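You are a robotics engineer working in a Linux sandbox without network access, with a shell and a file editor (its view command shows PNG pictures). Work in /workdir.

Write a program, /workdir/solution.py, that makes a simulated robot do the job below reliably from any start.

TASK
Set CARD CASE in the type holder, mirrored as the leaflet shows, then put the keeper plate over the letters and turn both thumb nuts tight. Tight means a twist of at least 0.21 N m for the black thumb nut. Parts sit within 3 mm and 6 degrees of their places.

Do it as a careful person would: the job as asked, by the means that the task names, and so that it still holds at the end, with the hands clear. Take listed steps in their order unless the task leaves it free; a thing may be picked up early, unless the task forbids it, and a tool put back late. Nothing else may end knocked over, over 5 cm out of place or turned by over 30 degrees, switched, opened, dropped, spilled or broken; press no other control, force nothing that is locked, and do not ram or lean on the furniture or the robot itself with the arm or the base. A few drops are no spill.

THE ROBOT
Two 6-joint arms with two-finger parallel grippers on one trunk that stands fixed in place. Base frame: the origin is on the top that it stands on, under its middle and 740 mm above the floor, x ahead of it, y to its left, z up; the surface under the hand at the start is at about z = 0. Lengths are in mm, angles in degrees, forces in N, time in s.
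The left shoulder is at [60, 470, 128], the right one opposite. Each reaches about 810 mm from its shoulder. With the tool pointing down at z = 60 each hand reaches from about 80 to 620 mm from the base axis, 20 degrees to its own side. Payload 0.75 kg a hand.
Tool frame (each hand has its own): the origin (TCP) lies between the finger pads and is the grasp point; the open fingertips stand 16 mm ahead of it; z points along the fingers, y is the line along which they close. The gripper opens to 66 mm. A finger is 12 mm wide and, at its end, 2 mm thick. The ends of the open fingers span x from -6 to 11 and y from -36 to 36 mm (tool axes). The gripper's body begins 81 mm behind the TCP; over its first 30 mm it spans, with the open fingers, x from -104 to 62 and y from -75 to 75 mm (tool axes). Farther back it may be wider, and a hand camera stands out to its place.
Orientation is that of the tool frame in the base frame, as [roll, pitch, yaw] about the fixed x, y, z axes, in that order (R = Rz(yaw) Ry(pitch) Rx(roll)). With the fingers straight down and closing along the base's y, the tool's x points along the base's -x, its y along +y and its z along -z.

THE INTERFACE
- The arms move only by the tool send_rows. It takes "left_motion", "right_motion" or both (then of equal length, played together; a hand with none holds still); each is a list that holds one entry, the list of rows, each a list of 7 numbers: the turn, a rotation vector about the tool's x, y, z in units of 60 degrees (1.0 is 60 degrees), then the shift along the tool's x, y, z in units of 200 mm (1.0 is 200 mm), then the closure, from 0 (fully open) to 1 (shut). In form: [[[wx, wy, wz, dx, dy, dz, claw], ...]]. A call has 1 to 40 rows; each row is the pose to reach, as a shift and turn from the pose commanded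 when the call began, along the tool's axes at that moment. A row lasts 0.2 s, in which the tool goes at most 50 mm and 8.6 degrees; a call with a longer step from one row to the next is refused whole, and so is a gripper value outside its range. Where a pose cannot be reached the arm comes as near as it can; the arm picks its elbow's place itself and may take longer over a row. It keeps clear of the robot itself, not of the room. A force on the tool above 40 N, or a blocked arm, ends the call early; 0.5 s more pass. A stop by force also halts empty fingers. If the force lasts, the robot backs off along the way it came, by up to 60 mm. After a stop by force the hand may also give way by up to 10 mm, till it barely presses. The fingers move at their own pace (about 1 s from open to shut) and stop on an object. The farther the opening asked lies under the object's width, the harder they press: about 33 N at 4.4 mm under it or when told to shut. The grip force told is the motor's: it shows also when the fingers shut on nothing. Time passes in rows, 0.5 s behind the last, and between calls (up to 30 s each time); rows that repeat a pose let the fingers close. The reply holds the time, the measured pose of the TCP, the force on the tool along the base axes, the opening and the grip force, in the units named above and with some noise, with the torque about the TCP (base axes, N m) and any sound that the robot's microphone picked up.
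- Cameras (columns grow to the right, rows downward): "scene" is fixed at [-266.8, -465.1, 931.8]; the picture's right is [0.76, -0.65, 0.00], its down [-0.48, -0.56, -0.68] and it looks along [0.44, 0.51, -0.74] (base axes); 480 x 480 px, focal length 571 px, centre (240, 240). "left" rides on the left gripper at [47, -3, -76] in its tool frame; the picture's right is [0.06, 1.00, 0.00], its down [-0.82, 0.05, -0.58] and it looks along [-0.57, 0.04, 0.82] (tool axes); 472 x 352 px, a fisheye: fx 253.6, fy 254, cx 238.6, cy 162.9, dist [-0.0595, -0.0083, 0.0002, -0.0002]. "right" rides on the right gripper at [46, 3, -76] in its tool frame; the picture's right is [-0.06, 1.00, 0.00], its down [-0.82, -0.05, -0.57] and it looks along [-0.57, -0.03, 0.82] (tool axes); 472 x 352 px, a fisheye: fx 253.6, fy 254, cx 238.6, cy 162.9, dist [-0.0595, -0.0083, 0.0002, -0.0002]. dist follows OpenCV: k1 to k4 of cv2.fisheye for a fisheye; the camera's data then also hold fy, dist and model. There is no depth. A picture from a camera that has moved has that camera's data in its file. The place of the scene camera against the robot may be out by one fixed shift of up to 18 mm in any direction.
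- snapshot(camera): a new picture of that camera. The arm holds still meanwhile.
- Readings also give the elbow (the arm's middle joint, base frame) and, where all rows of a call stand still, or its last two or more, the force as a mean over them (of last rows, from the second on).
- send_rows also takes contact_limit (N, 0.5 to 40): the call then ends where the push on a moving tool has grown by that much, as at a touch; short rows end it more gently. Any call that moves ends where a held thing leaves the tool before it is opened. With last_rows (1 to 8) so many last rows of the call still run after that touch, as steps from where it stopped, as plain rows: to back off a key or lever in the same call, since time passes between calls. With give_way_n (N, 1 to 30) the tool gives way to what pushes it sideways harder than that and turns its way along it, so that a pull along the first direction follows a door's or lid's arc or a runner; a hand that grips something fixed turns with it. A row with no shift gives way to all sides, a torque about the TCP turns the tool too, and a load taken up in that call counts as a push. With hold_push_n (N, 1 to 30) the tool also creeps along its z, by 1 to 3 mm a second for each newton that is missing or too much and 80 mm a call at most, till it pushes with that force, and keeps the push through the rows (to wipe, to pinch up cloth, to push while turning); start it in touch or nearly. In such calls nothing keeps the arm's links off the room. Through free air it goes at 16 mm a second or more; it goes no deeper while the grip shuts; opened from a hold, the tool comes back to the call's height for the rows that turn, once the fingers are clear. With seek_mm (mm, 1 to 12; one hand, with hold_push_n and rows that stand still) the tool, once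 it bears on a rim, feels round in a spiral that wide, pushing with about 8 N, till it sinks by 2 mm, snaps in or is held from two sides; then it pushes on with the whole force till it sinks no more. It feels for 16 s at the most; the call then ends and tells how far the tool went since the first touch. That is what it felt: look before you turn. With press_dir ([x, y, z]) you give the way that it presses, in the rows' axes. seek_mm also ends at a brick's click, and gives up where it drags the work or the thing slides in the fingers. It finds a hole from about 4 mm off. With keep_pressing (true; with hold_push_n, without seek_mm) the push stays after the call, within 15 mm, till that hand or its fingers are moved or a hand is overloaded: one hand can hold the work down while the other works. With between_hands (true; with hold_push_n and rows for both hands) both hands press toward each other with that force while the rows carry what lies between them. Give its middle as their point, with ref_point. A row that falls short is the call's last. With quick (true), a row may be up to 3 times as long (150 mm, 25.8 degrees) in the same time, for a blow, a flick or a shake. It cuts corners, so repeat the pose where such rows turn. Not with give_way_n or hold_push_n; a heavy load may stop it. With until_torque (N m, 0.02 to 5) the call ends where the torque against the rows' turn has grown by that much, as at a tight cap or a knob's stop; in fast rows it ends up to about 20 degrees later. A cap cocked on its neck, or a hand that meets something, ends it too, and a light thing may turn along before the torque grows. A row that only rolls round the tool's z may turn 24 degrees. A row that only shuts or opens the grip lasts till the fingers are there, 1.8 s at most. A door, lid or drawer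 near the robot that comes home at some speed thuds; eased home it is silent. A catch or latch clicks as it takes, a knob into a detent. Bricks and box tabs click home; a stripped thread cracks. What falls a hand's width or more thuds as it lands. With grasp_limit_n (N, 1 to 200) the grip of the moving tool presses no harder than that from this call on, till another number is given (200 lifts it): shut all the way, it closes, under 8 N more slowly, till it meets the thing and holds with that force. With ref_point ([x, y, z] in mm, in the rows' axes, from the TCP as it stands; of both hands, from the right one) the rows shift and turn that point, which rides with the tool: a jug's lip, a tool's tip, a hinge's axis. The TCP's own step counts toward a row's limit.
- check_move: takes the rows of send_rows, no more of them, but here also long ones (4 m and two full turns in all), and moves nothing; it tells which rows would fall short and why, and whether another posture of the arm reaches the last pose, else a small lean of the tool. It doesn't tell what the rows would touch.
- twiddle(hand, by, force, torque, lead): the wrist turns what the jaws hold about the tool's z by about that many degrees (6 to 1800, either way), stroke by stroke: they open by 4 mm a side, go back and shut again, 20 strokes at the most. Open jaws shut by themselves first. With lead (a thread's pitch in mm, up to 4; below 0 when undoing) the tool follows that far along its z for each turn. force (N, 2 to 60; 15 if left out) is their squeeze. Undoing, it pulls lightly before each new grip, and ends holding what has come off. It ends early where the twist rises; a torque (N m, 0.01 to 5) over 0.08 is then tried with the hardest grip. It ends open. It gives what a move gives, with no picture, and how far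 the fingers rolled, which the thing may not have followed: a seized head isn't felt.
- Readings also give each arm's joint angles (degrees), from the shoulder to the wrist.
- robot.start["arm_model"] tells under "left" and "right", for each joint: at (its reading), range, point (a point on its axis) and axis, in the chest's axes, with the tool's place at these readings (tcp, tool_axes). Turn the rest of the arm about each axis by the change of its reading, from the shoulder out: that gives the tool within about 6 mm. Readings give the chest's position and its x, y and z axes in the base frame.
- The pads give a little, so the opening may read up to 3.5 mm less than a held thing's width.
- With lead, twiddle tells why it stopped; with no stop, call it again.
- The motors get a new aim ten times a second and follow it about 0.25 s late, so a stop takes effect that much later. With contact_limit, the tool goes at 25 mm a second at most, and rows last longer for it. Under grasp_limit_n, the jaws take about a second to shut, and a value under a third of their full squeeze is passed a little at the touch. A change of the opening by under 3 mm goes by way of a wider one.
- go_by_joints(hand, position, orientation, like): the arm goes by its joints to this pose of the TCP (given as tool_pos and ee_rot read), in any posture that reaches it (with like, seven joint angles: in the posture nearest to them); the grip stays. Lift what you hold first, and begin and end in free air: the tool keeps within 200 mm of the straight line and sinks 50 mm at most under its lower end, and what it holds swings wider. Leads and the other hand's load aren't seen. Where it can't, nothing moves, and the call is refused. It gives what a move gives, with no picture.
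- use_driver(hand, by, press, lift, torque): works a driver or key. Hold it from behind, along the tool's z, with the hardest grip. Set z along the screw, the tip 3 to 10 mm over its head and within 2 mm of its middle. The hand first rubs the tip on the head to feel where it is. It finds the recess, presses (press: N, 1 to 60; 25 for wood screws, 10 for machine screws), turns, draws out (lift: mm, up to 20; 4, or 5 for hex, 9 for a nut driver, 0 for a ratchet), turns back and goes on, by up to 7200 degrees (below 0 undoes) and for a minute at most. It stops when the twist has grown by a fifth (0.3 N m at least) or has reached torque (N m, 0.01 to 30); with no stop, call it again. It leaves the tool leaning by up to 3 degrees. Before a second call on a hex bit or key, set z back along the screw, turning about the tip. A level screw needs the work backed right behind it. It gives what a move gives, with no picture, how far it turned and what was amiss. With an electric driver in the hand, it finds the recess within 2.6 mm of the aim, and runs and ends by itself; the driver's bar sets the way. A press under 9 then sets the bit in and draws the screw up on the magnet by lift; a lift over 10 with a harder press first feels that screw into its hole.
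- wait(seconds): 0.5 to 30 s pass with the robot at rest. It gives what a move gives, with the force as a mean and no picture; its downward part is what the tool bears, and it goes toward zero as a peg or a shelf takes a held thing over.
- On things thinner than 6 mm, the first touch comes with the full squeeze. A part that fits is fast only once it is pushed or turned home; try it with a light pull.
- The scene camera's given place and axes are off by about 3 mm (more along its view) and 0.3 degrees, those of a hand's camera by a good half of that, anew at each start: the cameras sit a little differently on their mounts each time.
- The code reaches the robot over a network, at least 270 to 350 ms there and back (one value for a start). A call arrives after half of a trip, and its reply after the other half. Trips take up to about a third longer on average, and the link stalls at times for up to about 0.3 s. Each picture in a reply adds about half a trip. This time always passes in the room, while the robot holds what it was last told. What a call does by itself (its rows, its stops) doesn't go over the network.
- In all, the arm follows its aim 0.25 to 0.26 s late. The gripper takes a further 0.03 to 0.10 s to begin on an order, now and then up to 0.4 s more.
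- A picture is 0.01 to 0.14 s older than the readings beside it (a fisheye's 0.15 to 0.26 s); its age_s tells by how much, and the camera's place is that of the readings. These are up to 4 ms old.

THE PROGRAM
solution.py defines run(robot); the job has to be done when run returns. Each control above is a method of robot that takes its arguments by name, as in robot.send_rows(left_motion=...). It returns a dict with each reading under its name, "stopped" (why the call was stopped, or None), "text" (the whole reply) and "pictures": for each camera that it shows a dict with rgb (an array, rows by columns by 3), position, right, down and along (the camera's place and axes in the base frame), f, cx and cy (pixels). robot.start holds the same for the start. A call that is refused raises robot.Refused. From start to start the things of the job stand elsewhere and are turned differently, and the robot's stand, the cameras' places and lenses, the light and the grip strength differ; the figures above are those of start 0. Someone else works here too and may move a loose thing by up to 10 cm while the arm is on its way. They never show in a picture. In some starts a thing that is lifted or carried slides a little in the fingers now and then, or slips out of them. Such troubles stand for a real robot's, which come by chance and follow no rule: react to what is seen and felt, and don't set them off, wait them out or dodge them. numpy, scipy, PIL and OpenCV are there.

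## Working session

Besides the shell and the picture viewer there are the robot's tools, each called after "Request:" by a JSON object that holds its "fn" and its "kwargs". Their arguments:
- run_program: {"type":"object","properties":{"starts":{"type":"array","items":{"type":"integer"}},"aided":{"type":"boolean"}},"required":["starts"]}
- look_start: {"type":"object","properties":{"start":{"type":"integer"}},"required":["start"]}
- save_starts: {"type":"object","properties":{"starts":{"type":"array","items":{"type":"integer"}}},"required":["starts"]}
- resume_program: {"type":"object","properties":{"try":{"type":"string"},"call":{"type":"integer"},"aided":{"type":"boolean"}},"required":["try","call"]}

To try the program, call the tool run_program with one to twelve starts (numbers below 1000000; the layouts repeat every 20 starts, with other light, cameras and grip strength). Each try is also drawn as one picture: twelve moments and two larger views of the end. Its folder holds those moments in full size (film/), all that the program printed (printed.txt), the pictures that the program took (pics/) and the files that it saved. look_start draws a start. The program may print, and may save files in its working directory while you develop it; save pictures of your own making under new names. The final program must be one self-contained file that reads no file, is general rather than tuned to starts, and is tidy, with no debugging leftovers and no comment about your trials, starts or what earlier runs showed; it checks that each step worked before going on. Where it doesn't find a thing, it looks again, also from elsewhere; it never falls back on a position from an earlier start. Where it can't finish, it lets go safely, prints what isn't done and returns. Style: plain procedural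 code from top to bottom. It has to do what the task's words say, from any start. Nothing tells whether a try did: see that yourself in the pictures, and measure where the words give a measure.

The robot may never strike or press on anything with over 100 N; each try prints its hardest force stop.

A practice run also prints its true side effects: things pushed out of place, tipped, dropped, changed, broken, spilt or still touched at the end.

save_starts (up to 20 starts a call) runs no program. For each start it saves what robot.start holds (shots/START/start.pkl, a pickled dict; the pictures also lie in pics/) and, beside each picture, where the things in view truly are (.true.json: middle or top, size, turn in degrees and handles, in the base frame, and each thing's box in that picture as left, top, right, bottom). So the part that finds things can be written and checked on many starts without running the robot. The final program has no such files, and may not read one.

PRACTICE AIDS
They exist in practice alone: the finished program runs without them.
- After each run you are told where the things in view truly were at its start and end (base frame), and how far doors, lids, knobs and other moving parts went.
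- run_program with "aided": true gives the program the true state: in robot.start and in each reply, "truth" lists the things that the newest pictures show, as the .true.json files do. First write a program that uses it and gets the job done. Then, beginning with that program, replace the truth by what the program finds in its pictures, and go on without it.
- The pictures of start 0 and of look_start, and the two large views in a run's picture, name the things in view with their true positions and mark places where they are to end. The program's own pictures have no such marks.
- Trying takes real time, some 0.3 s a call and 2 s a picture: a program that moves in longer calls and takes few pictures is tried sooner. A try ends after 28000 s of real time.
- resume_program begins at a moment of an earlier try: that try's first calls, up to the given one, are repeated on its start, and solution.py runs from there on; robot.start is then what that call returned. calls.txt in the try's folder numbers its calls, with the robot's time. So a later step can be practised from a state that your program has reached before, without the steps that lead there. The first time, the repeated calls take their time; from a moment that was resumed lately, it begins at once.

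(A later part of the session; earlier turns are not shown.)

```bash
cd /workdir && ls && wc -l src/*.py && cat build.sh && cat ed.py && cat src/a_head.py
```

```text
an1.py
an10.py
an11.py
an12.py
an2.py
an3.py
an4.py
an5.py
an6.py
an7.py
an8.py
an9.py
ba0.py
build.sh
core.py
dev.py
ed.py
fing.py
gl.pkl
gl0.py
hh.py
hold.pkl
kin0.py
lib0.py
lib1.py
mont.py
pics
runs
shots
solution.py
src
src_v1
st_.py
start0
v
vis0.py
vis1.py
  228 src/a_head.py
  214 src/b_move.py
  171 src/c_see.py
  141 src/d_cal.py
   41 src/dbg.py
  247 src/e_things.py
  249 src/f_handle.py
    7 src/full.py
  274 src/g_job.py
   87 src/h_run.py
    3 src/res.py
   12 src/t1.py
   19 src/t2.py
   65 src/t3.py
   12 src/t4.py
   18 src/t5.py
 1788 total
#!/bin/bash
cd /workdir; cat src/[a-h]_*.py > core.py; if [ -n "$1" ]; then cat core.py src/dbg.py $(for t in "$@"; do echo src/$t.py; done) > solution.py; else cp core.py solution.py; fi; python3 -c "import solution"
def sub(f, a, b):
    import glob
    f=glob.glob('/workdir/src/%s_*.py'%f)[0] if len(f)==1 else f
    s=open(f).read(); assert s.count(a)==1,(f,s.count(a),a); open(f,'w').write(s.replace(a,b))
"""Sets CARD CASE in the type holder, lays the keeper plate on and tightens both thumb nuts.

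Lengths are in mm and angles in degrees. A pose is a 4 x 4 matrix. The origin of each thing lies
in the middle of its underside. The joint readings are offset against the true arm, so each arm is
first calibrated on the holder; "read" poses are those that the robot tells, all others are true.
"""
from itertools import islice, product

import cv2
import numpy as np
from numpy.linalg import inv, norm
from scipy import ndimage
from scipy.optimize import least_squares
from scipy.spatial.transform import Rotation

# The arm.
SHOULDER = np.array([60.0, 470.0, 0.0])
ELBOW_SET, UPPER_ARM, FOREARM, HAND = 59.55, 300.0, 300.0, 199.7
JOINT_LOW = np.array([-150, -75, 26, -85, 14, -163])
JOINT_HIGH = np.array([150, 66, 168, 85, 121, 163])
SAG = np.array([0.0, -0.5, -0.3, 0.0, -0.2, 0.0])
FRICTION = np.array([0.25, 0.6, 0.35, 0.22, 0.22, 0.22])
WIDEST = 66.0
FINGERTIP = np.array([3.6, 0.0, 16.3])
FINGER = np.linspace([(-1.3, 0, 16.3), (-1.3, 2, 16.3), (8.6, 0, 16.3), (8.6, 2, 16.3)],
                     [(-15, 4, -22), (-15, 19.6, -22), (12, 4, -22), (17.5, 19.6, -22)], 7).reshape(-1, 3)
HULL = np.array([(x, y, z) for x, ys, zs in ((-104, (-35, -12, 12, 35), (-85, -110, -135)),
                                             (-80, (-35, -12, 12, 35), (-85,)),
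                                             (-45, (-75, 0, 75), (-81, -112)),
                                             (10, (-75, 75), (-81, -112)),
                                             (62, (-22, 0, 22), (-72, -92, -112)),
                                             (-45, (-35, 35), (-160, -200)),
                                             (45, (-35, 35), (-160, -200)))
                 for y in ys for z in zs], float)

# The holder: x across its slots and away from the robot, y along them.
HOLDER_HALF, HOLDER_TOP, TAB_HALF, TAB_TOP = (34.1, 78.0), 18.0, (12.0, 100.0), 8.0
SLOT_X, SLOT_HALF_LENGTH, SLOT_HALF_WIDTH, SLOT_FLOOR = (14.85, -15.15), (32.9, 30.6), 10.1, 6.0
STUD_Y, STUD_TOP = 60.0, 38.0
WORDS = ("CARD", "CASE")

# The letter blocks: x along the row, y toward the head of the (mirrored) letter.
FOOT_HALF, FOOT_TOP, BODY_HALF, BODY_TOP, FACE_TOP = 9.5, 12.0, 7.5, 25.0, 26.5
WIDTH = {"C": 15.6, "A": 17.3, "R": 14.9, "D": 16.4, "S": 13.6, "E": 13.2, "N": 17.1, "P": 13.7}
GLYPH = {
    "C": [[(-6.7, 5.2), (-3.6, 6.4), (-1.0, 6.5), (4.2, 4.7), (6.6, 0), (4.2, -4.7), (-1.0, -6.5),
           (-3.6, -6.4), (-6.7, -5.2), (-6.7, -2.4), (-2.2, -4.2), (1.6, -3.0), (3.3, 0), (1.6, 3.0),
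           (-2.2, 4.2), (-6.7, 2.4)]],
    "A": [[(-1.1, 6.5), (1.1, 6.5), (7.5, -6.5), (4.2, -6.5), (2.5, -2.9), (-2.5, -2.9), (-4.2, -6.5),
           (-7.5, -6.5)], [(0, 2.4), (1.4, -0.6), (-1.4, -0.6)]],
    "R": [[(6.3, 6.5), (6.3, -6.5), (3.1, -6.5), (3.1, -1.1), (1.1, -1.9), (-2.3, -6.5), (-6.3, -6.5),
           (-1.3, -0.4), (-2.6, 0.8), (-3.2, 2.5), (-1.8, 5.5), (1.6, 6.5)],
          [(3.1, 4.0), (3.1, 1.1), (0.7, 1.4), (0.1, 2.6), (0.8, 3.7)]],
    "D": [[(7.1, 6.5), (7.1, -6.5), (0.5, -6.5), (-4.7, -4.5), (-7.1, 0), (-4.7, 4.5), (0.5, 6.5)],
          [(3.9, 4.0), (3.9, -4.0), (0.9, -4.0), (-2.4, -2.7), (-3.7, 0), (-2.4, 2.7), (0.9, 4.0)]],
    "S": [[(-5.1, 5.4), (-1.9, 6.5), (0.9, 6.5), (4.2, 5.4), (5.6, 2.9), (4.5, 1.4), (-1.9, -2.9),
           (-1.2, -3.9), (0.9, -4.1), (5.4, -2.1), (5.4, -5.4), (2.4, -6.5), (-0.8, -6.5), (-4.2, -5.4),
           (-5.6, -3.0), (-4.5, -1.3), (2.0, 3.2), (1.2, 4.0), (-1.1, 4.1), (-5.1, 2.2)]],
    "E": [[(5.2, 6.5), (5.2, -6.5), (-5.2, -6.5), (-5.2, -4.0), (2.0, -4.0), (2.0, -1.2), (-3.8, -1.2),
           (-3.8, 1.3), (2.0, 1.3), (2.0, 4.0), (-5.2, 4.0), (-5.2, 6.5)]],
    "N": [[(-7.4, 6.5), (-4.1, 6.5), (-4.1, -2.3), (4.4, 6.5), (7.4, 6.5), (7.4, -6.5), (4.1, -6.5),
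           (4.1, 2.3), (-4.4, -6.5), (-7.4, -6.5)]],
    "P": [[(5.5, 6.5), (5.5, -6.5), (2.2, -6.5), (2.2, -1.0), (0, -1.0), (-4.0, 0.3), (-5.6, 2.8),
           (-4.0, 5.3), (0, 6.5)], [(2.2, 4.1), (2.2, 1.5), (-1.0, 1.7), (-2.1, 2.8), (-1.0, 3.9)]],
}

# The keeper plate (axes as the holder's) and the thumb nuts.
PLATE_HALF, PLATE_THICK, REST_HALF, REST_TOP = (28.0, 76.0), 8.0, (20.0, 47.0), 14.0
NUT_RADIUS, COLLAR_RADIUS, NUT_WAIST, NUT_TOP, PITCH = 13.8, 8.0, 6.0, 15.0, 1.25
TIGHT, WRIST_FRICTION = 0.21, 0.12  # N m

# The leaflet: x from its front foot toward its back.
LEAFLET_HALF_WIDTH, LEAFLET_DEPTH, LEAFLET_TOP, LEAFLET_LEAN = 210.0, 195.0, 265.0, 0.5


class Setback(Exception):
    """A step did not work out."""


# ---------------------------------------------------------------------------------------------
# Geometry

def shift(x=0.0, y=0.0, z=0.0):
    pose = np.eye(4)
    pose[:3, 3] = x, y, z
    return pose


def turn(axis, angle):
    i, j = {"x": (1, 2), "y": (2, 0), "z": (0, 1)}[axis]
    pose = np.eye(4)
    pose[i, i] = pose[j, j] = np.cos(np.radians(angle))
    pose[j, i] = np.sin(np.radians(angle))
    pose[i, j] = -pose[j, i]
    return pose


def from_six(six):
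    pose = shift(*six[:3])
    pose[:3, :3] = cv2.Rodrigues(np.radians(six[3:6]))[0]
    return pose


def to_six(pose):
    return np.r_[pose[:3, 3], Rotation.from_matrix(pose[:3, :3]).as_rotvec(degrees=True)]


def apply(pose, points):
    return np.asarray(points, float) @ pose[:3, :3].T + pose[:3, 3]


def heading(vector):
    return np.degrees(np.arctan2(vector[1], vector[0]))


def wrap(angle):
    return (angle + 180) % 360 - 180


def apart(a, b):
    """Level distance between two poses."""
    return norm(a[:2, 3] - b[:2, 3])


def angle_between(a, b):
    return np.degrees(np.arccos(np.clip((np.sum(a[:3, :3] * b[:3, :3]) - 1) / 2, -1, 1)))


def lean(pose):
    """How far a thing is from upright."""
    return np.degrees(np.arccos(np.clip(pose[2, 2], -1, 1)))


def above(pose, height):
    return shift(z=height) @ pose


def level(pose, z):
    return shift(pose[0, 3], pose[1, 3], z) @ turn("z", heading(pose[:, 0]))


def downward(yaw, tilt=0.0):
    """Fingers down, the camera on the side of yaw. A tilt over 0 raises the camera."""
    return turn("z", yaw) @ turn("x", 180) @ turn("y", tilt)


def box(half_x, half_y, x=0.0):
    return [(x - half_x, half_y), (x + half_x, half_y), (x + half_x, -half_y), (x - half_x, -half_y)]


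def ring(radius, y=0.0):
    return [(radius * np.sin(a), y + radius * np.cos(a)) for a in np.arange(32) * np.pi / 16]


def make_thing(sort, pose, kind=None, width=15.4):
    """A thing with its convex parts. "sure" tells that it is known to lie at its pose."""
    half = WIDTH.get(kind, width) / 2
    prisms = {
        "letter": [(box(half, FOOT_HALF), 0, FOOT_TOP), (box(half, BODY_HALF), FOOT_TOP, BODY_TOP),
                   (box(half - 2.5, BODY_HALF - 2), BODY_TOP, FACE_TOP)],
        "nut": [(ring(COLLAR_RADIUS), 0, NUT_WAIST), (ring(NUT_RADIUS), NUT_WAIST, NUT_TOP)],
        "plate": [(box(*PLATE_HALF), 0, PLATE_THICK)],
        "rest": [(box(*REST_HALF), 0, REST_TOP)],
        "holder": [(box(*HOLDER_HALF), 0, HOLDER_TOP), (box(*TAB_HALF), 0, TAB_TOP),
                   (ring(4, STUD_Y), 0, STUD_TOP), (ring(4, -STUD_Y), 0, STUD_TOP)]}[sort]
    parts = [np.array([(x, y, z) for x, y in polygon for z in heights]) for polygon, *heights in prisms]
    return {"sort": sort, "kind": kind, "pose": pose, "width": 2 * half, "parts": parts,
            "middle": prisms[-1][2] / 2, "sure": False}


def gap(things, points):
    """How far each of the points is from the nearest of the things."""
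    gaps = [np.full(np.shape(points)[:-1], np.inf)]
    for thing in things:
        local = apply(inv(thing["pose"]), points)
        gaps += [norm(local - np.clip(local, part.min(axis=0), part.max(axis=0)), axis=-1)
                 for part in thing["parts"]]
    return np.min(gaps, axis=0)


def standing(world, but=None):
    """All that stands on the table and in the holder."""
    skipped = [but] + [arm["load"]["thing"] for arm in world["arms"] if arm["load"]]
    things = world["fixed"] + world["loose"] + [seat for seat in world["seats"] if seat["sure"]]
    return [thing for thing in things if not any(thing is other for other in skipped)]


def links(arm, q):
    """Poses of the elbow and of the tool."""
    elbow = shift(*arm["shoulder"]) @ turn("z", q[0]) @ turn("y", q[1]) @ shift(ELBOW_SET, 0, UPPER_ARM)
    wrist = elbow @ turn("y", q[2]) @ shift(z=FOREARM)
    return elbow, wrist @ turn("z", q[3]) @ turn("y", q[4]) @ turn("z", q[5]) @ shift(z=HAND)


def forward(arm, q):
    return links(arm, q)[1]


def joints(arm, pose):
    wrist = pose[:3, 3] - HAND * pose[:3, 2] - arm["shoulder"]
    upper, skew = np.hypot(UPPER_ARM, ELBOW_SET), heading((UPPER_ARM, ELBOW_SET))
    bend = np.arccos(np.clip((wrist @ wrist - upper ** 2 - FOREARM ** 2) / (2 * upper * FOREARM), -1, 1))
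    lift = heading((wrist[2], norm(wrist[:2])))
    lift -= heading((upper + FOREARM * np.cos(bend), FOREARM * np.sin(bend)))
    rest = (turn("z", heading(wrist)) @ turn("y", lift + np.degrees(bend))).T @ pose
    return np.array([heading(wrist), lift - skew, np.degrees(bend) + skew, heading(rest[:, 2]),
                     heading((rest[2, 2], norm(rest[:2, 2]))), heading((-rest[2, 0], rest[2, 1]))])


def inward(arm, pose):
    """The direction from a place to the arm's shoulder."""
    return heading(arm["shoulder"] - pose[:3, 3])


def by_nearness(world, pose):
    return sorted(world["arms"], key=lambda arm: norm(arm["shoulder"] - pose[:3, 3]))


def read_pose(reply, name):
    pose = shift(*reply[name + "_tool_pos"])
    pose[:3, :3] = Rotation.from_euler("xyz", reply[name + "_ee_rot"], degrees=True).as_matrix()
    return pose


def tool(arm):
    return forward(arm, arm["read"] + arm["offsets"])
```

```bash
cd /workdir && cat src/b_move.py src/c_see.py
```

```text
# ---------------------------------------------------------------------------------------------
# Moving

def make_arm(robot, name, side):
    pose = read_pose(robot.start, name)
    mount = inv(pose) @ told_camera(robot.start["pictures"][name])
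    arm = {"robot": robot, "name": name, "side": side, "offsets": np.zeros(6), "opening": WIDEST,
           "load": None, "parked": True,
           "shoulder": SHOULDER * (1, side, 1) + np.round(robot.start["chest position"]),
           "told_mount": mount, "finger_mount": mount, "mount": mount,
           "lead": np.c_[SAG, FRICTION], "lead_doubt": np.tile(np.diag([0.1, 0.02]), (6, 1, 1))}
    note(arm, robot.start)
    arm["aim"] = arm["read"] + SAG
    return arm


def note(arm, reply):
    arm["reply"] = reply
    arm["read"] = joints(arm, read_pose(reply, arm["name"]))
    arm["width"] = reply[arm["name"] + "_gripper_width"]


def rows_for(arm, aims):
    back, rows, last = inv(forward(arm, arm["aim"])), [], np.zeros(3)
    for aim in aims:
        six = to_six(back @ forward(arm, aim))
        other_way = six[3:] * (1 - 360 / max(norm(six[3:]), 1e-9))
        last = min((six[3:], other_way), key=lambda spin: norm(spin - last))
        rows.append(np.r_[last / 60, six[:3] / 200, 1 - arm["opening"] / WIDEST].tolist())
    return {arm["name"] + "_motion": [rows]}


def send(arm, aims, **options):
    """One call of rows, given as joint aims. Returns whether it ran to its end."""
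    reply = arm["robot"].send_rows(**rows_for(arm, aims), **options)
    note(arm, reply)
    cut_short = reply["stopped"] or any("out of reach" in key for key in reply)
    arm["aim"] = arm["read"] if cut_short else aims[-1]
    return not cut_short


def learn_lead(arm, way, travel):
    """Kalman step for each joint's sag and friction, from where it came to rest."""
    for j in range(6):
        doubt = arm["lead_doubt"][j]
        doubt += np.diag([0.02 + 0.002 * travel, 0.01 + 0.0003 * travel]) ** 2
        if way[j]:
            slope = np.array([1.0, way[j]])
            gain = doubt @ slope / (slope @ doubt @ slope + 0.01)
            arm["lead"][j] += gain * np.clip(arm["aim"][j] - arm["read"][j] - slope @ arm["lead"][j], -1, 1)
            arm["lead"][j, 1] = np.clip(arm["lead"][j, 1], 0.05, 2 * FRICTION[j])
            doubt -= np.outer(gain, slope @ doubt)


def follow(arm, path, opening=None, free=True, **options):
    """Takes the tool through the poses, aiming each joint ahead by its sag and friction.

    free tells that nothing is touched on the way. Returns whether the move ran to its end.
    """
    if opening is not None:
        arm["opening"] = min(opening, WIDEST)
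    begin, at, way, aims = tool(arm), arm["read"], np.zeros(6), [arm["aim"]]
    for pose in path:
        goal = joints(arm, pose) - arm["offsets"]
        moves = (abs(goal - at) > 0.1) | ((goal - at) * way > 0)
        way, at = np.where(moves, np.sign(goal - at), way), np.where(moves, goal, at)
        aim = at + arm["lead"][:, 0] + way * arm["lead"][:, 1]
        last, new = forward(arm, aims[-1]), forward(arm, aim)
        parts = 1 + int(max(norm(new[:3, 3] - last[:3, 3]) / 45, angle_between(last, new) / 8))
        aims += list(np.linspace(aims[-1], aim, parts + 1)[1:])
    aims, before = aims[1:] + aims[-1:], arm["read"]
    while aims:
        first = forward(arm, arm["aim"])
        fits = [angle_between(first, forward(arm, q)) < 165 for q in aims[:40]] + [False]
        part, aims = aims[:fits.index(False)], aims[fits.index(False):]
        if not send(arm, part, **options):
            return False
    if free:
        learn_lead(arm, way * (abs(arm["read"] - before) > 0.05), norm(tool(arm)[:3, 3] - begin[:3, 3]))
    return True


def line(arm, a, b, pace=30.0):
    """Poses on the straight way from a to b, eased at both ends; pace is in mm a row."""
    qa, qb = joints(arm, a), joints(arm, b)
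    swing = max(abs(qb - qa).max(), angle_between(a, b))
    count = 1 + int(1.25 * max(norm(b[:3, 3] - a[:3, 3]) / pace, swing / 7))
    path = []
    for t in np.arange(1, count + 1) / count:
        t = 0.5 * t + 0.5 * t * t * (3 - 2 * t)
        path.append(forward(arm, qa + t * (qb - qa)))
        path[-1][:3, 3] = a[:3, 3] + t * (b[:3, 3] - a[:3, 3])
    return path


def lines(arm, poses, pace=30.0):
    return [pose for a, b in zip(poses, poses[1:]) for pose in line(arm, a, b, pace)]


def glide(arm, *poses, pace=10.0, **options):
    if not follow(arm, lines(arm, [tool(arm), *poses], pace), **options):
        raise Setback(f"the {arm['name']} arm was stopped on its way")


def settle(arm, pose, within=1.0):
    for _ in range(4):
        if norm(tool(arm)[:3, 3] - pose[:3, 3]) < within and angle_between(tool(arm), pose) < 0.6:
            break
        glide(arm, pose)


def set_fingers(arm, opening, **options):
    rows = 3 + int(abs(opening - arm["width"]) / 10)
    follow(arm, [tool(arm)] * rows, opening, free=False, **options)


def reachable(arm, pose):
    q = joints(arm, pose) - arm["offsets"]
    return bool(np.all(q > JOINT_LOW) and np.all(q < JOINT_HIGH))


def off_table(pose):
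    return apply(pose, HULL)[:, 2].min() > 15


def room(world, arm, pose):
    """How far hand and forearm stay from the leaflet, the mast and the arm's own foot.

    Far below 0 where the pose is out of reach or the hand's body comes near what is on the table.
    """
    hull = apply(pose, HULL)
    if not reachable(arm, pose) or not off_table(pose):
        return -100.0
    if hull[:, 2].min() < 65 and gap(standing(world), hull).min() < 14:
        return -100.0
    hand = np.vstack([hull, apply(pose, [(0, 38, 16), (0, -38, 16)])])
    forearm = np.linspace(links(arm, joints(arm, pose))[0][:3, 3], apply(pose, (0, 0, -HAND)), 6)
    points = np.vstack([hand, forearm])
    radius = np.r_[np.zeros(len(hand)), np.full(6, 45.0)]
    x, y, z = apply(inv(world["leaflet"]), points).T
    leaflet = np.max([(LEAFLET_LEAN * z - x) * 0.9, x - LEAFLET_DEPTH, abs(y) - LEAFLET_HALF_WIDTH,
                      z - LEAFLET_TOP], axis=0)
    mast = norm(points[:, :2], axis=1) - 22
    foot = np.maximum(norm(hand[:, :2] - arm["shoulder"][:2], axis=1) - 55, hand[:, 2] - 170)
    return min((leaflet - radius).min(), (mast - radius).min(), foot.min())


def route(world, arm, goal):
    """A clear way through the air: straight if that can be, else by way of points in between."""
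    start = tool(arm)
    need = min(30.0, room(world, arm, start) - 3, room(world, arm, goal) - 3)
    ways, dice = [[start, goal]], np.random.default_rng(0)
    for k in range(160):
        between = []
        for t in ((0.5,), (0.0, 1.0))[k % 2]:
            spot = start[:3, 3] + t * (goal[:3, 3] - start[:3, 3])
            spot = shift(*spot + np.r_[dice.normal(0, 30 + k / 2, 2), dice.uniform(0, 40 + k)])
            roll = (1 - t) * joints(arm, start)[5] + t * joints(arm, goal)[5]
            between.append(spot @ downward(inward(arm, spot) - roll * dice.uniform(0.5, 1)))
        ways.append([start, *between, goal])
    ways.sort(key=lambda way: sum(norm(a[:3, 3] - b[:3, 3]) + 30 for a, b in zip(way, way[1:])))
    for way in ways:
        if all(room(world, arm, pose) >= need for pose in way[1:-1]):
            path = lines(arm, way)
            if all(room(world, arm, pose) >= need for pose in path):
                return path
    return None


def allowed(arm, path):
    """Whether the robot, which keeps clear of itself, would go this way."""
    aims = [joints(arm, pose) - arm["offsets"] + arm["lead"][:, 0] for pose in path]
    try:
        return not any("fall short" in key for key in arm["robot"].check_move(**rows_for(arm, aims)))
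    except arm["robot"].Refused:
        return False


def around(pose, by):
    return [shift(x, y, -by) @ pose for x, y in box(by, by)]


def travel(world, arm, goal, then=(), opening=None):
    """Goes to the goal if it, and the poses to be taken next, are clear. Returns whether it did."""
    if min(room(world, arm, pose) for pose in (goal, *then)) < 10:
        return False
    for other in world["arms"]:
        if other is not arm and not other["parked"]:
            park(world, other)
    path = route(world, arm, goal)
    if opening is not None:
        arm["opening"] = opening
    margins = [near for pose in then for near in around(pose, 5)]
    if path is None or not allowed(arm, path[::-1 - len(path) // 25][::-1] + margins):
        return False
    arm["parked"] = False
    if not follow(arm, path):
        raise Setback(f"the {arm['name']} arm was stopped on its way")
    return True


def aloft(arm, bearing=-15.0, radius=200.0):
    """A pose above everything on the table; without a bearing, the one where the arm waits."""
    return (shift(*arm["shoulder"][:2], LEAFLET_TOP + 50) @ turn("z", -arm["side"] * bearing)
            @ shift(radius) @ downward(180, 10))


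def park(world, arm):
    path = route(world, arm, aloft(arm))
    if path is None or not follow(arm, path):
        raise Setback(f"the {arm['name']} arm can't get out of the way")
    arm["parked"] = True


# ---------------------------------------------------------------------------------------------
# Seeing

def told_camera(picture):
    pose = shift(*picture["position"])
    pose[:3, :3] = Rotation.from_matrix(np.c_[picture["right"], picture["down"], picture["along"]]).as_matrix()
    return pose


def camera(view):
    arm = view["arm"]
    return forward(arm, view["read"] + arm["offsets"]) @ arm["mount"]


def project(view, points):
    """Pixels of points that are given in the camera's axes."""
    off_axis = norm(points[..., :2], axis=-1) + 1e-9
    angle = np.minimum(np.arctan2(off_axis, points[..., 2]), 1.6)
    scale = angle * np.polyval([*view["dist"][::-1], 1], angle ** 2) / off_axis
    return points[..., :2] * scale[..., None] * (view["f"], view["fy"]) + (view["cx"], view["cy"])


def sample(layer, pixels):
    return cv2.remap(layer.astype(np.float32), pixels.astype(np.float32), None, cv2.INTER_LINEAR)


def clear_part(view):
    """Mask of what is neither finger nor the rim of the lens."""
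    height, width = view["rgb"].shape[:2]
    mask = cv2.circle(np.zeros((height, width), np.uint8), (int(view["cx"]), int(view["cy"])), 222, 1, -1)
    for side in (1, -1):
        corners = np.array([(-36, 9.6, -80), (-19.4, 5, -34), (-1.3, 0, 16.3), (8.6, 0, 16.3),
                            (8.6, 2, 16.3), (17.5, 19.6, -22)])
        corners = (corners + (0, view["width"] / 2, 0)) * (1, side, 1)
        pixels = project(view, apply(inv(view["arm"]["mount"]), corners))
        edge = width * (side > 0)
        outline = np.vstack([pixels, (edge, pixels[-1, 1] - 15), (edge, height)]).astype(np.int32)
        cv2.fillPoly(mask, [outline], 0)
        cv2.polylines(mask, [outline], True, 0, 5)
    mask[-12:] = 0
    return mask > 0


def classify(view):
    """Adds masks for the materials; colours are judged against the green of the table."""
    soft = cv2.GaussianBlur(view["rgb"].astype(np.float32), (0, 0), 0.7) + 4
    red, blue = np.log(soft[..., 0] / soft[..., 1]), np.log(soft[..., 2] / soft[..., 1])
    clear = clear_part(view)
    green = clear & (red + blue < -0.2) & (red < -0.08) & (red > -0.8) & (abs(blue + 0.25) < 0.35)
    if green.sum() < 200:
        green = clear
    red, blue = red - np.median(red[green]), blue - np.median(blue[green])
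    light = soft.max(axis=-1) / np.median(soft[..., 1][green])
    r, g, b = cv2.split(view["rgb"].astype(np.float32) * 100 / np.median(soft[..., 1][green]))
    view.update(clear=clear, light=(r + g + b) / 3, bluish=b - r, vivid=np.maximum(2 * g - r - b, b - r))
    view["table"] = clear & (abs(red) < 0.12) & (abs(blue) < 0.1)
    view["brass"] = clear & (red > 0.18) & (red - blue > 0.42) & (light > 0.18)
    view["blue"] = clear & (blue > 0.45) & (blue - red > 0.55) & (light > 0.25)
    plain = clear & (red + blue > 0.26) & ~view["brass"] & ~view["blue"]
    view["grey"], view["black"] = plain & (light > 0.7), plain & (light < 0.8)
    return view


def look(arm):
    view = dict(arm["robot"].snapshot(camera=arm["name"])["pictures"][arm["name"]])
    view.update(arm=arm, width=arm["width"], read=arm["read"])
    return classify(view)


def plan_view(view, layer, plane, half, step):
    """The layer as it lies on the xy plane of a pose: columns along x, rows along y."""
    ticks = np.arange(-round(half / step), round(half / step) + 1) * step
    x, y = np.meshgrid(ticks, ticks)
    return sample(layer, project(view, apply(inv(camera(view)) @ plane, np.dstack([x, y, 0 * x]))))


def stencil(polygons, half, step):
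    """A picture of filled polygons, laid out as in plan_view."""
    size = 2 * np.round(np.array(half) / step).astype(int) + 1
    fine = np.zeros(size[::-1] * 8, np.uint8)
    cv2.fillPoly(fine, [np.round(np.array(p) * 8 / step + size * 4 - 0.5).astype(np.int32) for p in polygons], 1)
    return cv2.resize(fine.astype(np.float32), tuple(size.tolist()), interpolation=cv2.INTER_AREA)


def match(plan, step, pattern, angles, method=cv2.TM_CCORR):
    """Score and pose (in the plan's axes) of the best fit of a pattern."""
    best, middle = (-np.inf, None), (len(plan) - 1) / 2
    for angle in angles:
        turned = cv2.warpAffine(plan, cv2.getRotationMatrix2D((middle, middle), float(angle), 1), plan.shape)
        _, score, _, corner = cv2.minMaxLoc(cv2.matchTemplate(turned, pattern, method))
        if score > best[0]:
            spot = (np.array(corner) + (np.array(pattern.shape[::-1]) - 1) / 2 - middle) * step
            best = score, turn("z", angle) @ shift(*spot)
    return best


def silhouette(view, seen, parts):
    """Mask of the convex parts, given their pose in the camera's axes."""
    mask = np.zeros(view["rgb"].shape[:2], np.uint8)
    for part in parts:
        corners = np.round(16 * project(view, apply(seen, part))).astype(np.int32)
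        cv2.fillConvexPoly(mask, cv2.convexHull(corners), 1, shift=4)
    return mask


def without(view, things):
    """The view with the given things blanked out."""
    back = inv(camera(view))
    known = sum(silhouette(view, back @ thing["pose"], thing["parts"]) for thing in things
                if thing["sort"] not in ("holder", "plate") and (back @ thing["pose"])[2, 3] > 0)
    rest = cv2.dilate(np.uint8(known + 0 * view["clear"]), np.ones((3, 3), np.uint8)) == 0
    return {**view, **{name: view[name] & rest for name in ("clear", "table", "brass", "grey", "black")}}


def outline(polygons, z, spacing):
    """Edge points (place, outward direction) of a level shape; later polygons are its holes."""
    edges = []
    for k, polygon in enumerate(polygons):
        corners = np.array(polygon, float)
        sense = np.sign(cv2.contourArea(corners.astype(np.float32), oriented=True)) * (1 if k else -1)
        for a, b in zip(corners, np.roll(corners, -1, axis=0)):
            along = (b - a) / norm(b - a)
            outward = sense * np.array([-along[1], along[0]])
            count = max(1, round(norm(b - a) / spacing))
            edges += [(*a + (b - a) * (i + 0.5) / count, z, *along, 0, *outward, 0) for i in range(count)]
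    return np.array(edges)


def find_edges(view, seen, edges, layer, inside, reach):
    """For each edge point: the nearby pixel where the layer falls off outward, its normal, and if found."""
    pixels = project(view, apply(seen, edges[:, :3]))
    along = project(view, apply(seen, edges[:, :3] + 0.1 * edges[:, 3:6])) - pixels
    outward = project(view, apply(seen, edges[:, :3] + 0.1 * edges[:, 6:])) - pixels
    normals = along[:, ::-1] * (1, -1) / norm(along, axis=1)[:, None]
    normals *= np.sign(np.sum(normals * outward, axis=1))[:, None]
    steps = np.arange(-round(2 * reach) - 4, round(2 * reach) + 5) / 2
    probes = pixels[:, None] + steps[:, None] * normals[:, None]
    fall = -2 * ndimage.gaussian_filter1d(sample(layer, probes), 1.3, axis=1, order=1)
    peaks = (fall > np.roll(fall, 1, 1)) & (fall >= np.roll(fall, -1, 1)) & (abs(steps) <= reach)
    if inside is not None:
        peaks &= sample(inside, probes - 2 * normals[:, None]) > 0.5
        peaks &= sample(view["clear"], probes + normals[:, None]) > 0.5
    scores = np.where(peaks, fall * np.exp(-0.5 * (steps / reach) ** 2), 0)
    each, best = np.arange(len(edges)), np.clip(scores.argmax(axis=1), 1, len(steps) - 2)
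    before, peak, after = fall[each, best - 1], fall[each, best], fall[each, best + 1]
    found = steps[best] + 0.25 * (after - before) / np.maximum(2 * peak - before - after, 1e-6)
    return pixels + found[:, None] * normals, normals, scores[each, best] > 3


def fit_edges(view, seen, parts, doubt, reaches):
    """Refines a pose in the camera's axes. parts are (edges, layer, inside mask).

    Returns the pose, its covariance and the share of the edge points that lie on an edge.
    """
    six, doubt = np.zeros(6), np.array(doubt, float)
    points = np.vstack([part[0] for part in parts])[:, :3]
    for reach in reaches:
        finds = [find_edges(view, seen @ from_six(six), *part, reach) for part in parts]
        pixels, normals, found = (np.concatenate(column) for column in zip(*finds))
        misses = np.array([np.sum((project(view, apply(seen @ from_six(six + nudge), points)) - pixels) * normals, 1)
                           for nudge in np.vstack([np.zeros(6), np.diag(doubt) / 1000])])[:, found]
        miss, slope, step = misses[0], 1000 * (misses[1:] - misses[0]), np.zeros(6)
        for _ in range(6):
            weight = 1 / (1 + ((miss + step @ slope) / (reach / 5)) ** 2) / (reach / 3) ** 2
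            grip = (slope * weight) @ slope.T + np.eye(6)
            step = -np.linalg.solve(grip, (slope * weight) @ miss + six / doubt)
        six = six + step * doubt
    share = np.sum(abs(miss + step @ slope) < 0.8) / len(points)
    return seen @ from_six(six), inv(grip) * np.outer(doubt, doubt), share
```

```bash
cd /workdir && cat src/d_cal.py
```

```text
# ---------------------------------------------------------------------------------------------
# Getting to know the arms and the table

def fit_fingers(view):
    """Finds how the camera truly sits on the hand, from the edges of the fingers."""
    arm, edges = view["arm"], []
    for a, b, into, count in (((-1.29, -0.07, 16.3), (-19.39, 4.96, -34), (1, 1, 0), 20),
                              ((-1.29, -0.07, 16.3), (8.59, -0.07, 16.3), (0, 1, 0), 5),
                              ((8.59, 1.84, 16.3), (16.54, 19.59, -24), (-1, 0, -0.3), 20)):
        for point in np.linspace(a, b, count + 2)[1:-1] + (0, view["width"] / 2, 0):
            edge = np.r_[point, np.subtract(b, a) / 50, into]
            edges += [edge, edge * np.tile((1, -1, 1), 3)]
    seen, _, share = fit_edges(view, inv(arm["told_mount"]), [(np.array(edges), view["light"], None)],
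                               (3, 3, 3, 0.01, 0.01, 0.01), (14, 10, 6, 4, 3, 2))
    return share, inv(seen)


def survey(arm):
    """Pictures of the arm's half of the table, from above everything that stands on it."""
    views = []
    for bearing, radius in ((70, 170), (85, 330), (62, 360), (42, 280), (15, 170)):
        glide(arm, aloft(arm, bearing, radius), pace=30, opening=WIDEST)
        views.append(look(arm))
    glide(arm, aloft(arm), pace=30)
    return views


def fit_mount(arm, views):
    fits = sorted((fit_fingers(view) for view in views if view["arm"] is arm), key=lambda fit: -fit[0])[:3]
    arm["mount"] = arm["finger_mount"] = fits[0][1]
    arm["mount"][:3, 3] = np.median([mount[:3, 3] for _, mount in fits], axis=0)


HOLDER_EDGES = outline([box(*HOLDER_HALF)] + [box(SLOT_HALF_WIDTH, half, x)
                                               for half, x in zip(SLOT_HALF_LENGTH, SLOT_X)], HOLDER_TOP, 2.5)


def fit_holder(view, guess, search):
    """Looks for the holder within search mm of the guess; notes it in the view if it is found."""
    guesses, doubt = [guess], (2, 2, 2, 1, 1, 1)
    if search:
        plan = plan_view(view, 1.0 * view["grey"] - view["table"], guess @ shift(z=HOLDER_TOP), search + 100, 2.0)
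        pattern = 2 * stencil([box(*HOLDER_HALF)], (54, 98), 2.0) - 1
        rough = guess @ match(plan, 2.0, pattern, range(-14, 15, 2))[1]
        guesses, doubt = [guess] + [rough @ shift(y=y) for y in (-12, -6, 0, 6, 12)], (10, 10, 10, 4, 4, 4)
    parts = [(HOLDER_EDGES, view["light"], view["grey"])]
    seen, spread, share = max((fit_edges(view, inv(camera(view)) @ pose, parts, doubt, (7, 5, 4, 3, 2, 2))
                               for pose in guesses), key=lambda fit: fit[2])
    view["share"] = share  # dbg
    if share > (0.55 if search else 0.18):
        sight = np.r_[inv(seen)[:3, 3], 0, 0, 0]
        slack = np.diag([0.002 * norm(sight)] * 3 + [0.2, 0.4, 0.12]) ** 2
        slack += np.outer(sight, sight) * (norm(sight) / 50000) ** 2
        view["holder"] = seen, inv(np.linalg.cholesky(spread + slack))
    return "holder" in view


def calibrate(world):
    """Joint offsets, camera mounts and the holder's place that agree best with all its sightings."""
    doubt = np.array([1.5, 0.7, 0.7, 4, 4, 4, 0.3, 0.3, 0.3, 0.2, 0.2, 0.2])

    def misfit(numbers):
        world["holder"] = shift(*numbers[:2]) @ turn("z", numbers[2])
        for arm, own in zip(world["arms"], numbers[3:].reshape(2, 12) * doubt):
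            arm["offsets"], arm["mount"] = own[:6], from_six(own[6:]) @ arm["finger_mount"]
        errors = [view["holder"][1] @ to_six(inv(camera(view) @ view["holder"][0]) @ world["holder"])
                  for view in world["sightings"]]
        return np.concatenate([error / (1 + error @ error / 30) ** 0.25 for error in errors] + [numbers[3:]])

    world["numbers"] = least_squares(misfit, world["numbers"], method="lm", max_nfev=300).x
    misfit(world["numbers"])
    world["fixed"] = [make_thing("holder", world["holder"])]


def find_holder(world, views):
    middle = shift(250, 0, 0)
    found = [view for view in views if fit_holder(view, middle, 250)]
    places = [camera(view) @ view["holder"][0] for view in found]
    if not found:
        raise Setback("the type holder is not to be seen")
    place = min(places, key=lambda a: sum(min(apart(a, b), 100) for b in places))
    world["sightings"] = [view for view, other in zip(found, places) if apart(place, other) < 110]
    world["numbers"] = np.r_[place[:2, 3], heading(place[:, 0]), np.zeros(24)]
    calibrate(world)


def aimed_at(arm, spot, yaw, tilt, distance, above=8.0):
    """The tool pose whose camera has the spot that far off and so many degrees above its middle."""
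    pose = downward(yaw, tilt)
    return shift(*spot - apply(pose @ arm["mount"] @ turn("x", above), (0, 0, distance))) @ pose


def study_holder(world, arm):
    seen = 0
    for swing, tilt, distance in ((0, 0, 230), (0, -15, 180), (50, 10, 180), (90, 15, 190), (0, 20, 170),
                                  (-50, 10, 180), (-90, 15, 190)):
        yaw = inward(arm, world["holder"]) + swing
        if travel(world, arm, aimed_at(arm, apply(world["holder"], (0, 0, HOLDER_TOP)), yaw, tilt, distance)):
            view = look(arm)
            if fit_holder(view, world["holder"], 50):
                world["sightings"].append(view)
                calibrate(world)
                seen += 1
    if seen < 2:
        raise Setback(f"the {arm['name']} hand can't make out the type holder")


TABLE, TABLE_HALF, TABLE_STEP = shift(300, 0, 0), 600, 2.0


def mosaic(views, name, z):
    """For each place on the table: in what share of the pictures that show it a material lies there."""
    plane = TABLE @ shift(z=z)
    layers = sum(plan_view(view, np.dstack([view[name], view["clear"]]), plane, TABLE_HALF, TABLE_STEP)
                 for view in views)
    return layers[..., 0] / np.maximum(layers[..., 1], 0.5)


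def find_leaflet(views):
    bare = mosaic(views, "table", 0) > 0.1
    plan = np.where(bare, -1, mosaic(views, "grey", 0))[::2, ::2].astype(np.float32)
    pattern = 2 * stencil([box(30, LEAFLET_HALF_WIDTH, 30)], (50, LEAFLET_HALF_WIDTH + 30), 2 * TABLE_STEP) - 1
    return TABLE @ match(plan, 2 * TABLE_STEP, pattern, range(-24, 25, 2))[1]


def get_ready(world):
    """Calibrates both arms and finds holder and leaflet. Returns the pictures of the table."""
    right = world["arms"][1]
    glide(right, aloft(right, 45, 200), aloft(right), pace=30)
    views = []
    for arm in world["arms"]:
        views += survey(arm)
        fit_mount(arm, views)
    find_holder(world, [classify(view) for view in views])
    for arm in world["arms"]:
        world["leaflet"] = find_leaflet(views)
        study_holder(world, arm)
    world["leaflet"] = find_leaflet(views)
    return views
```

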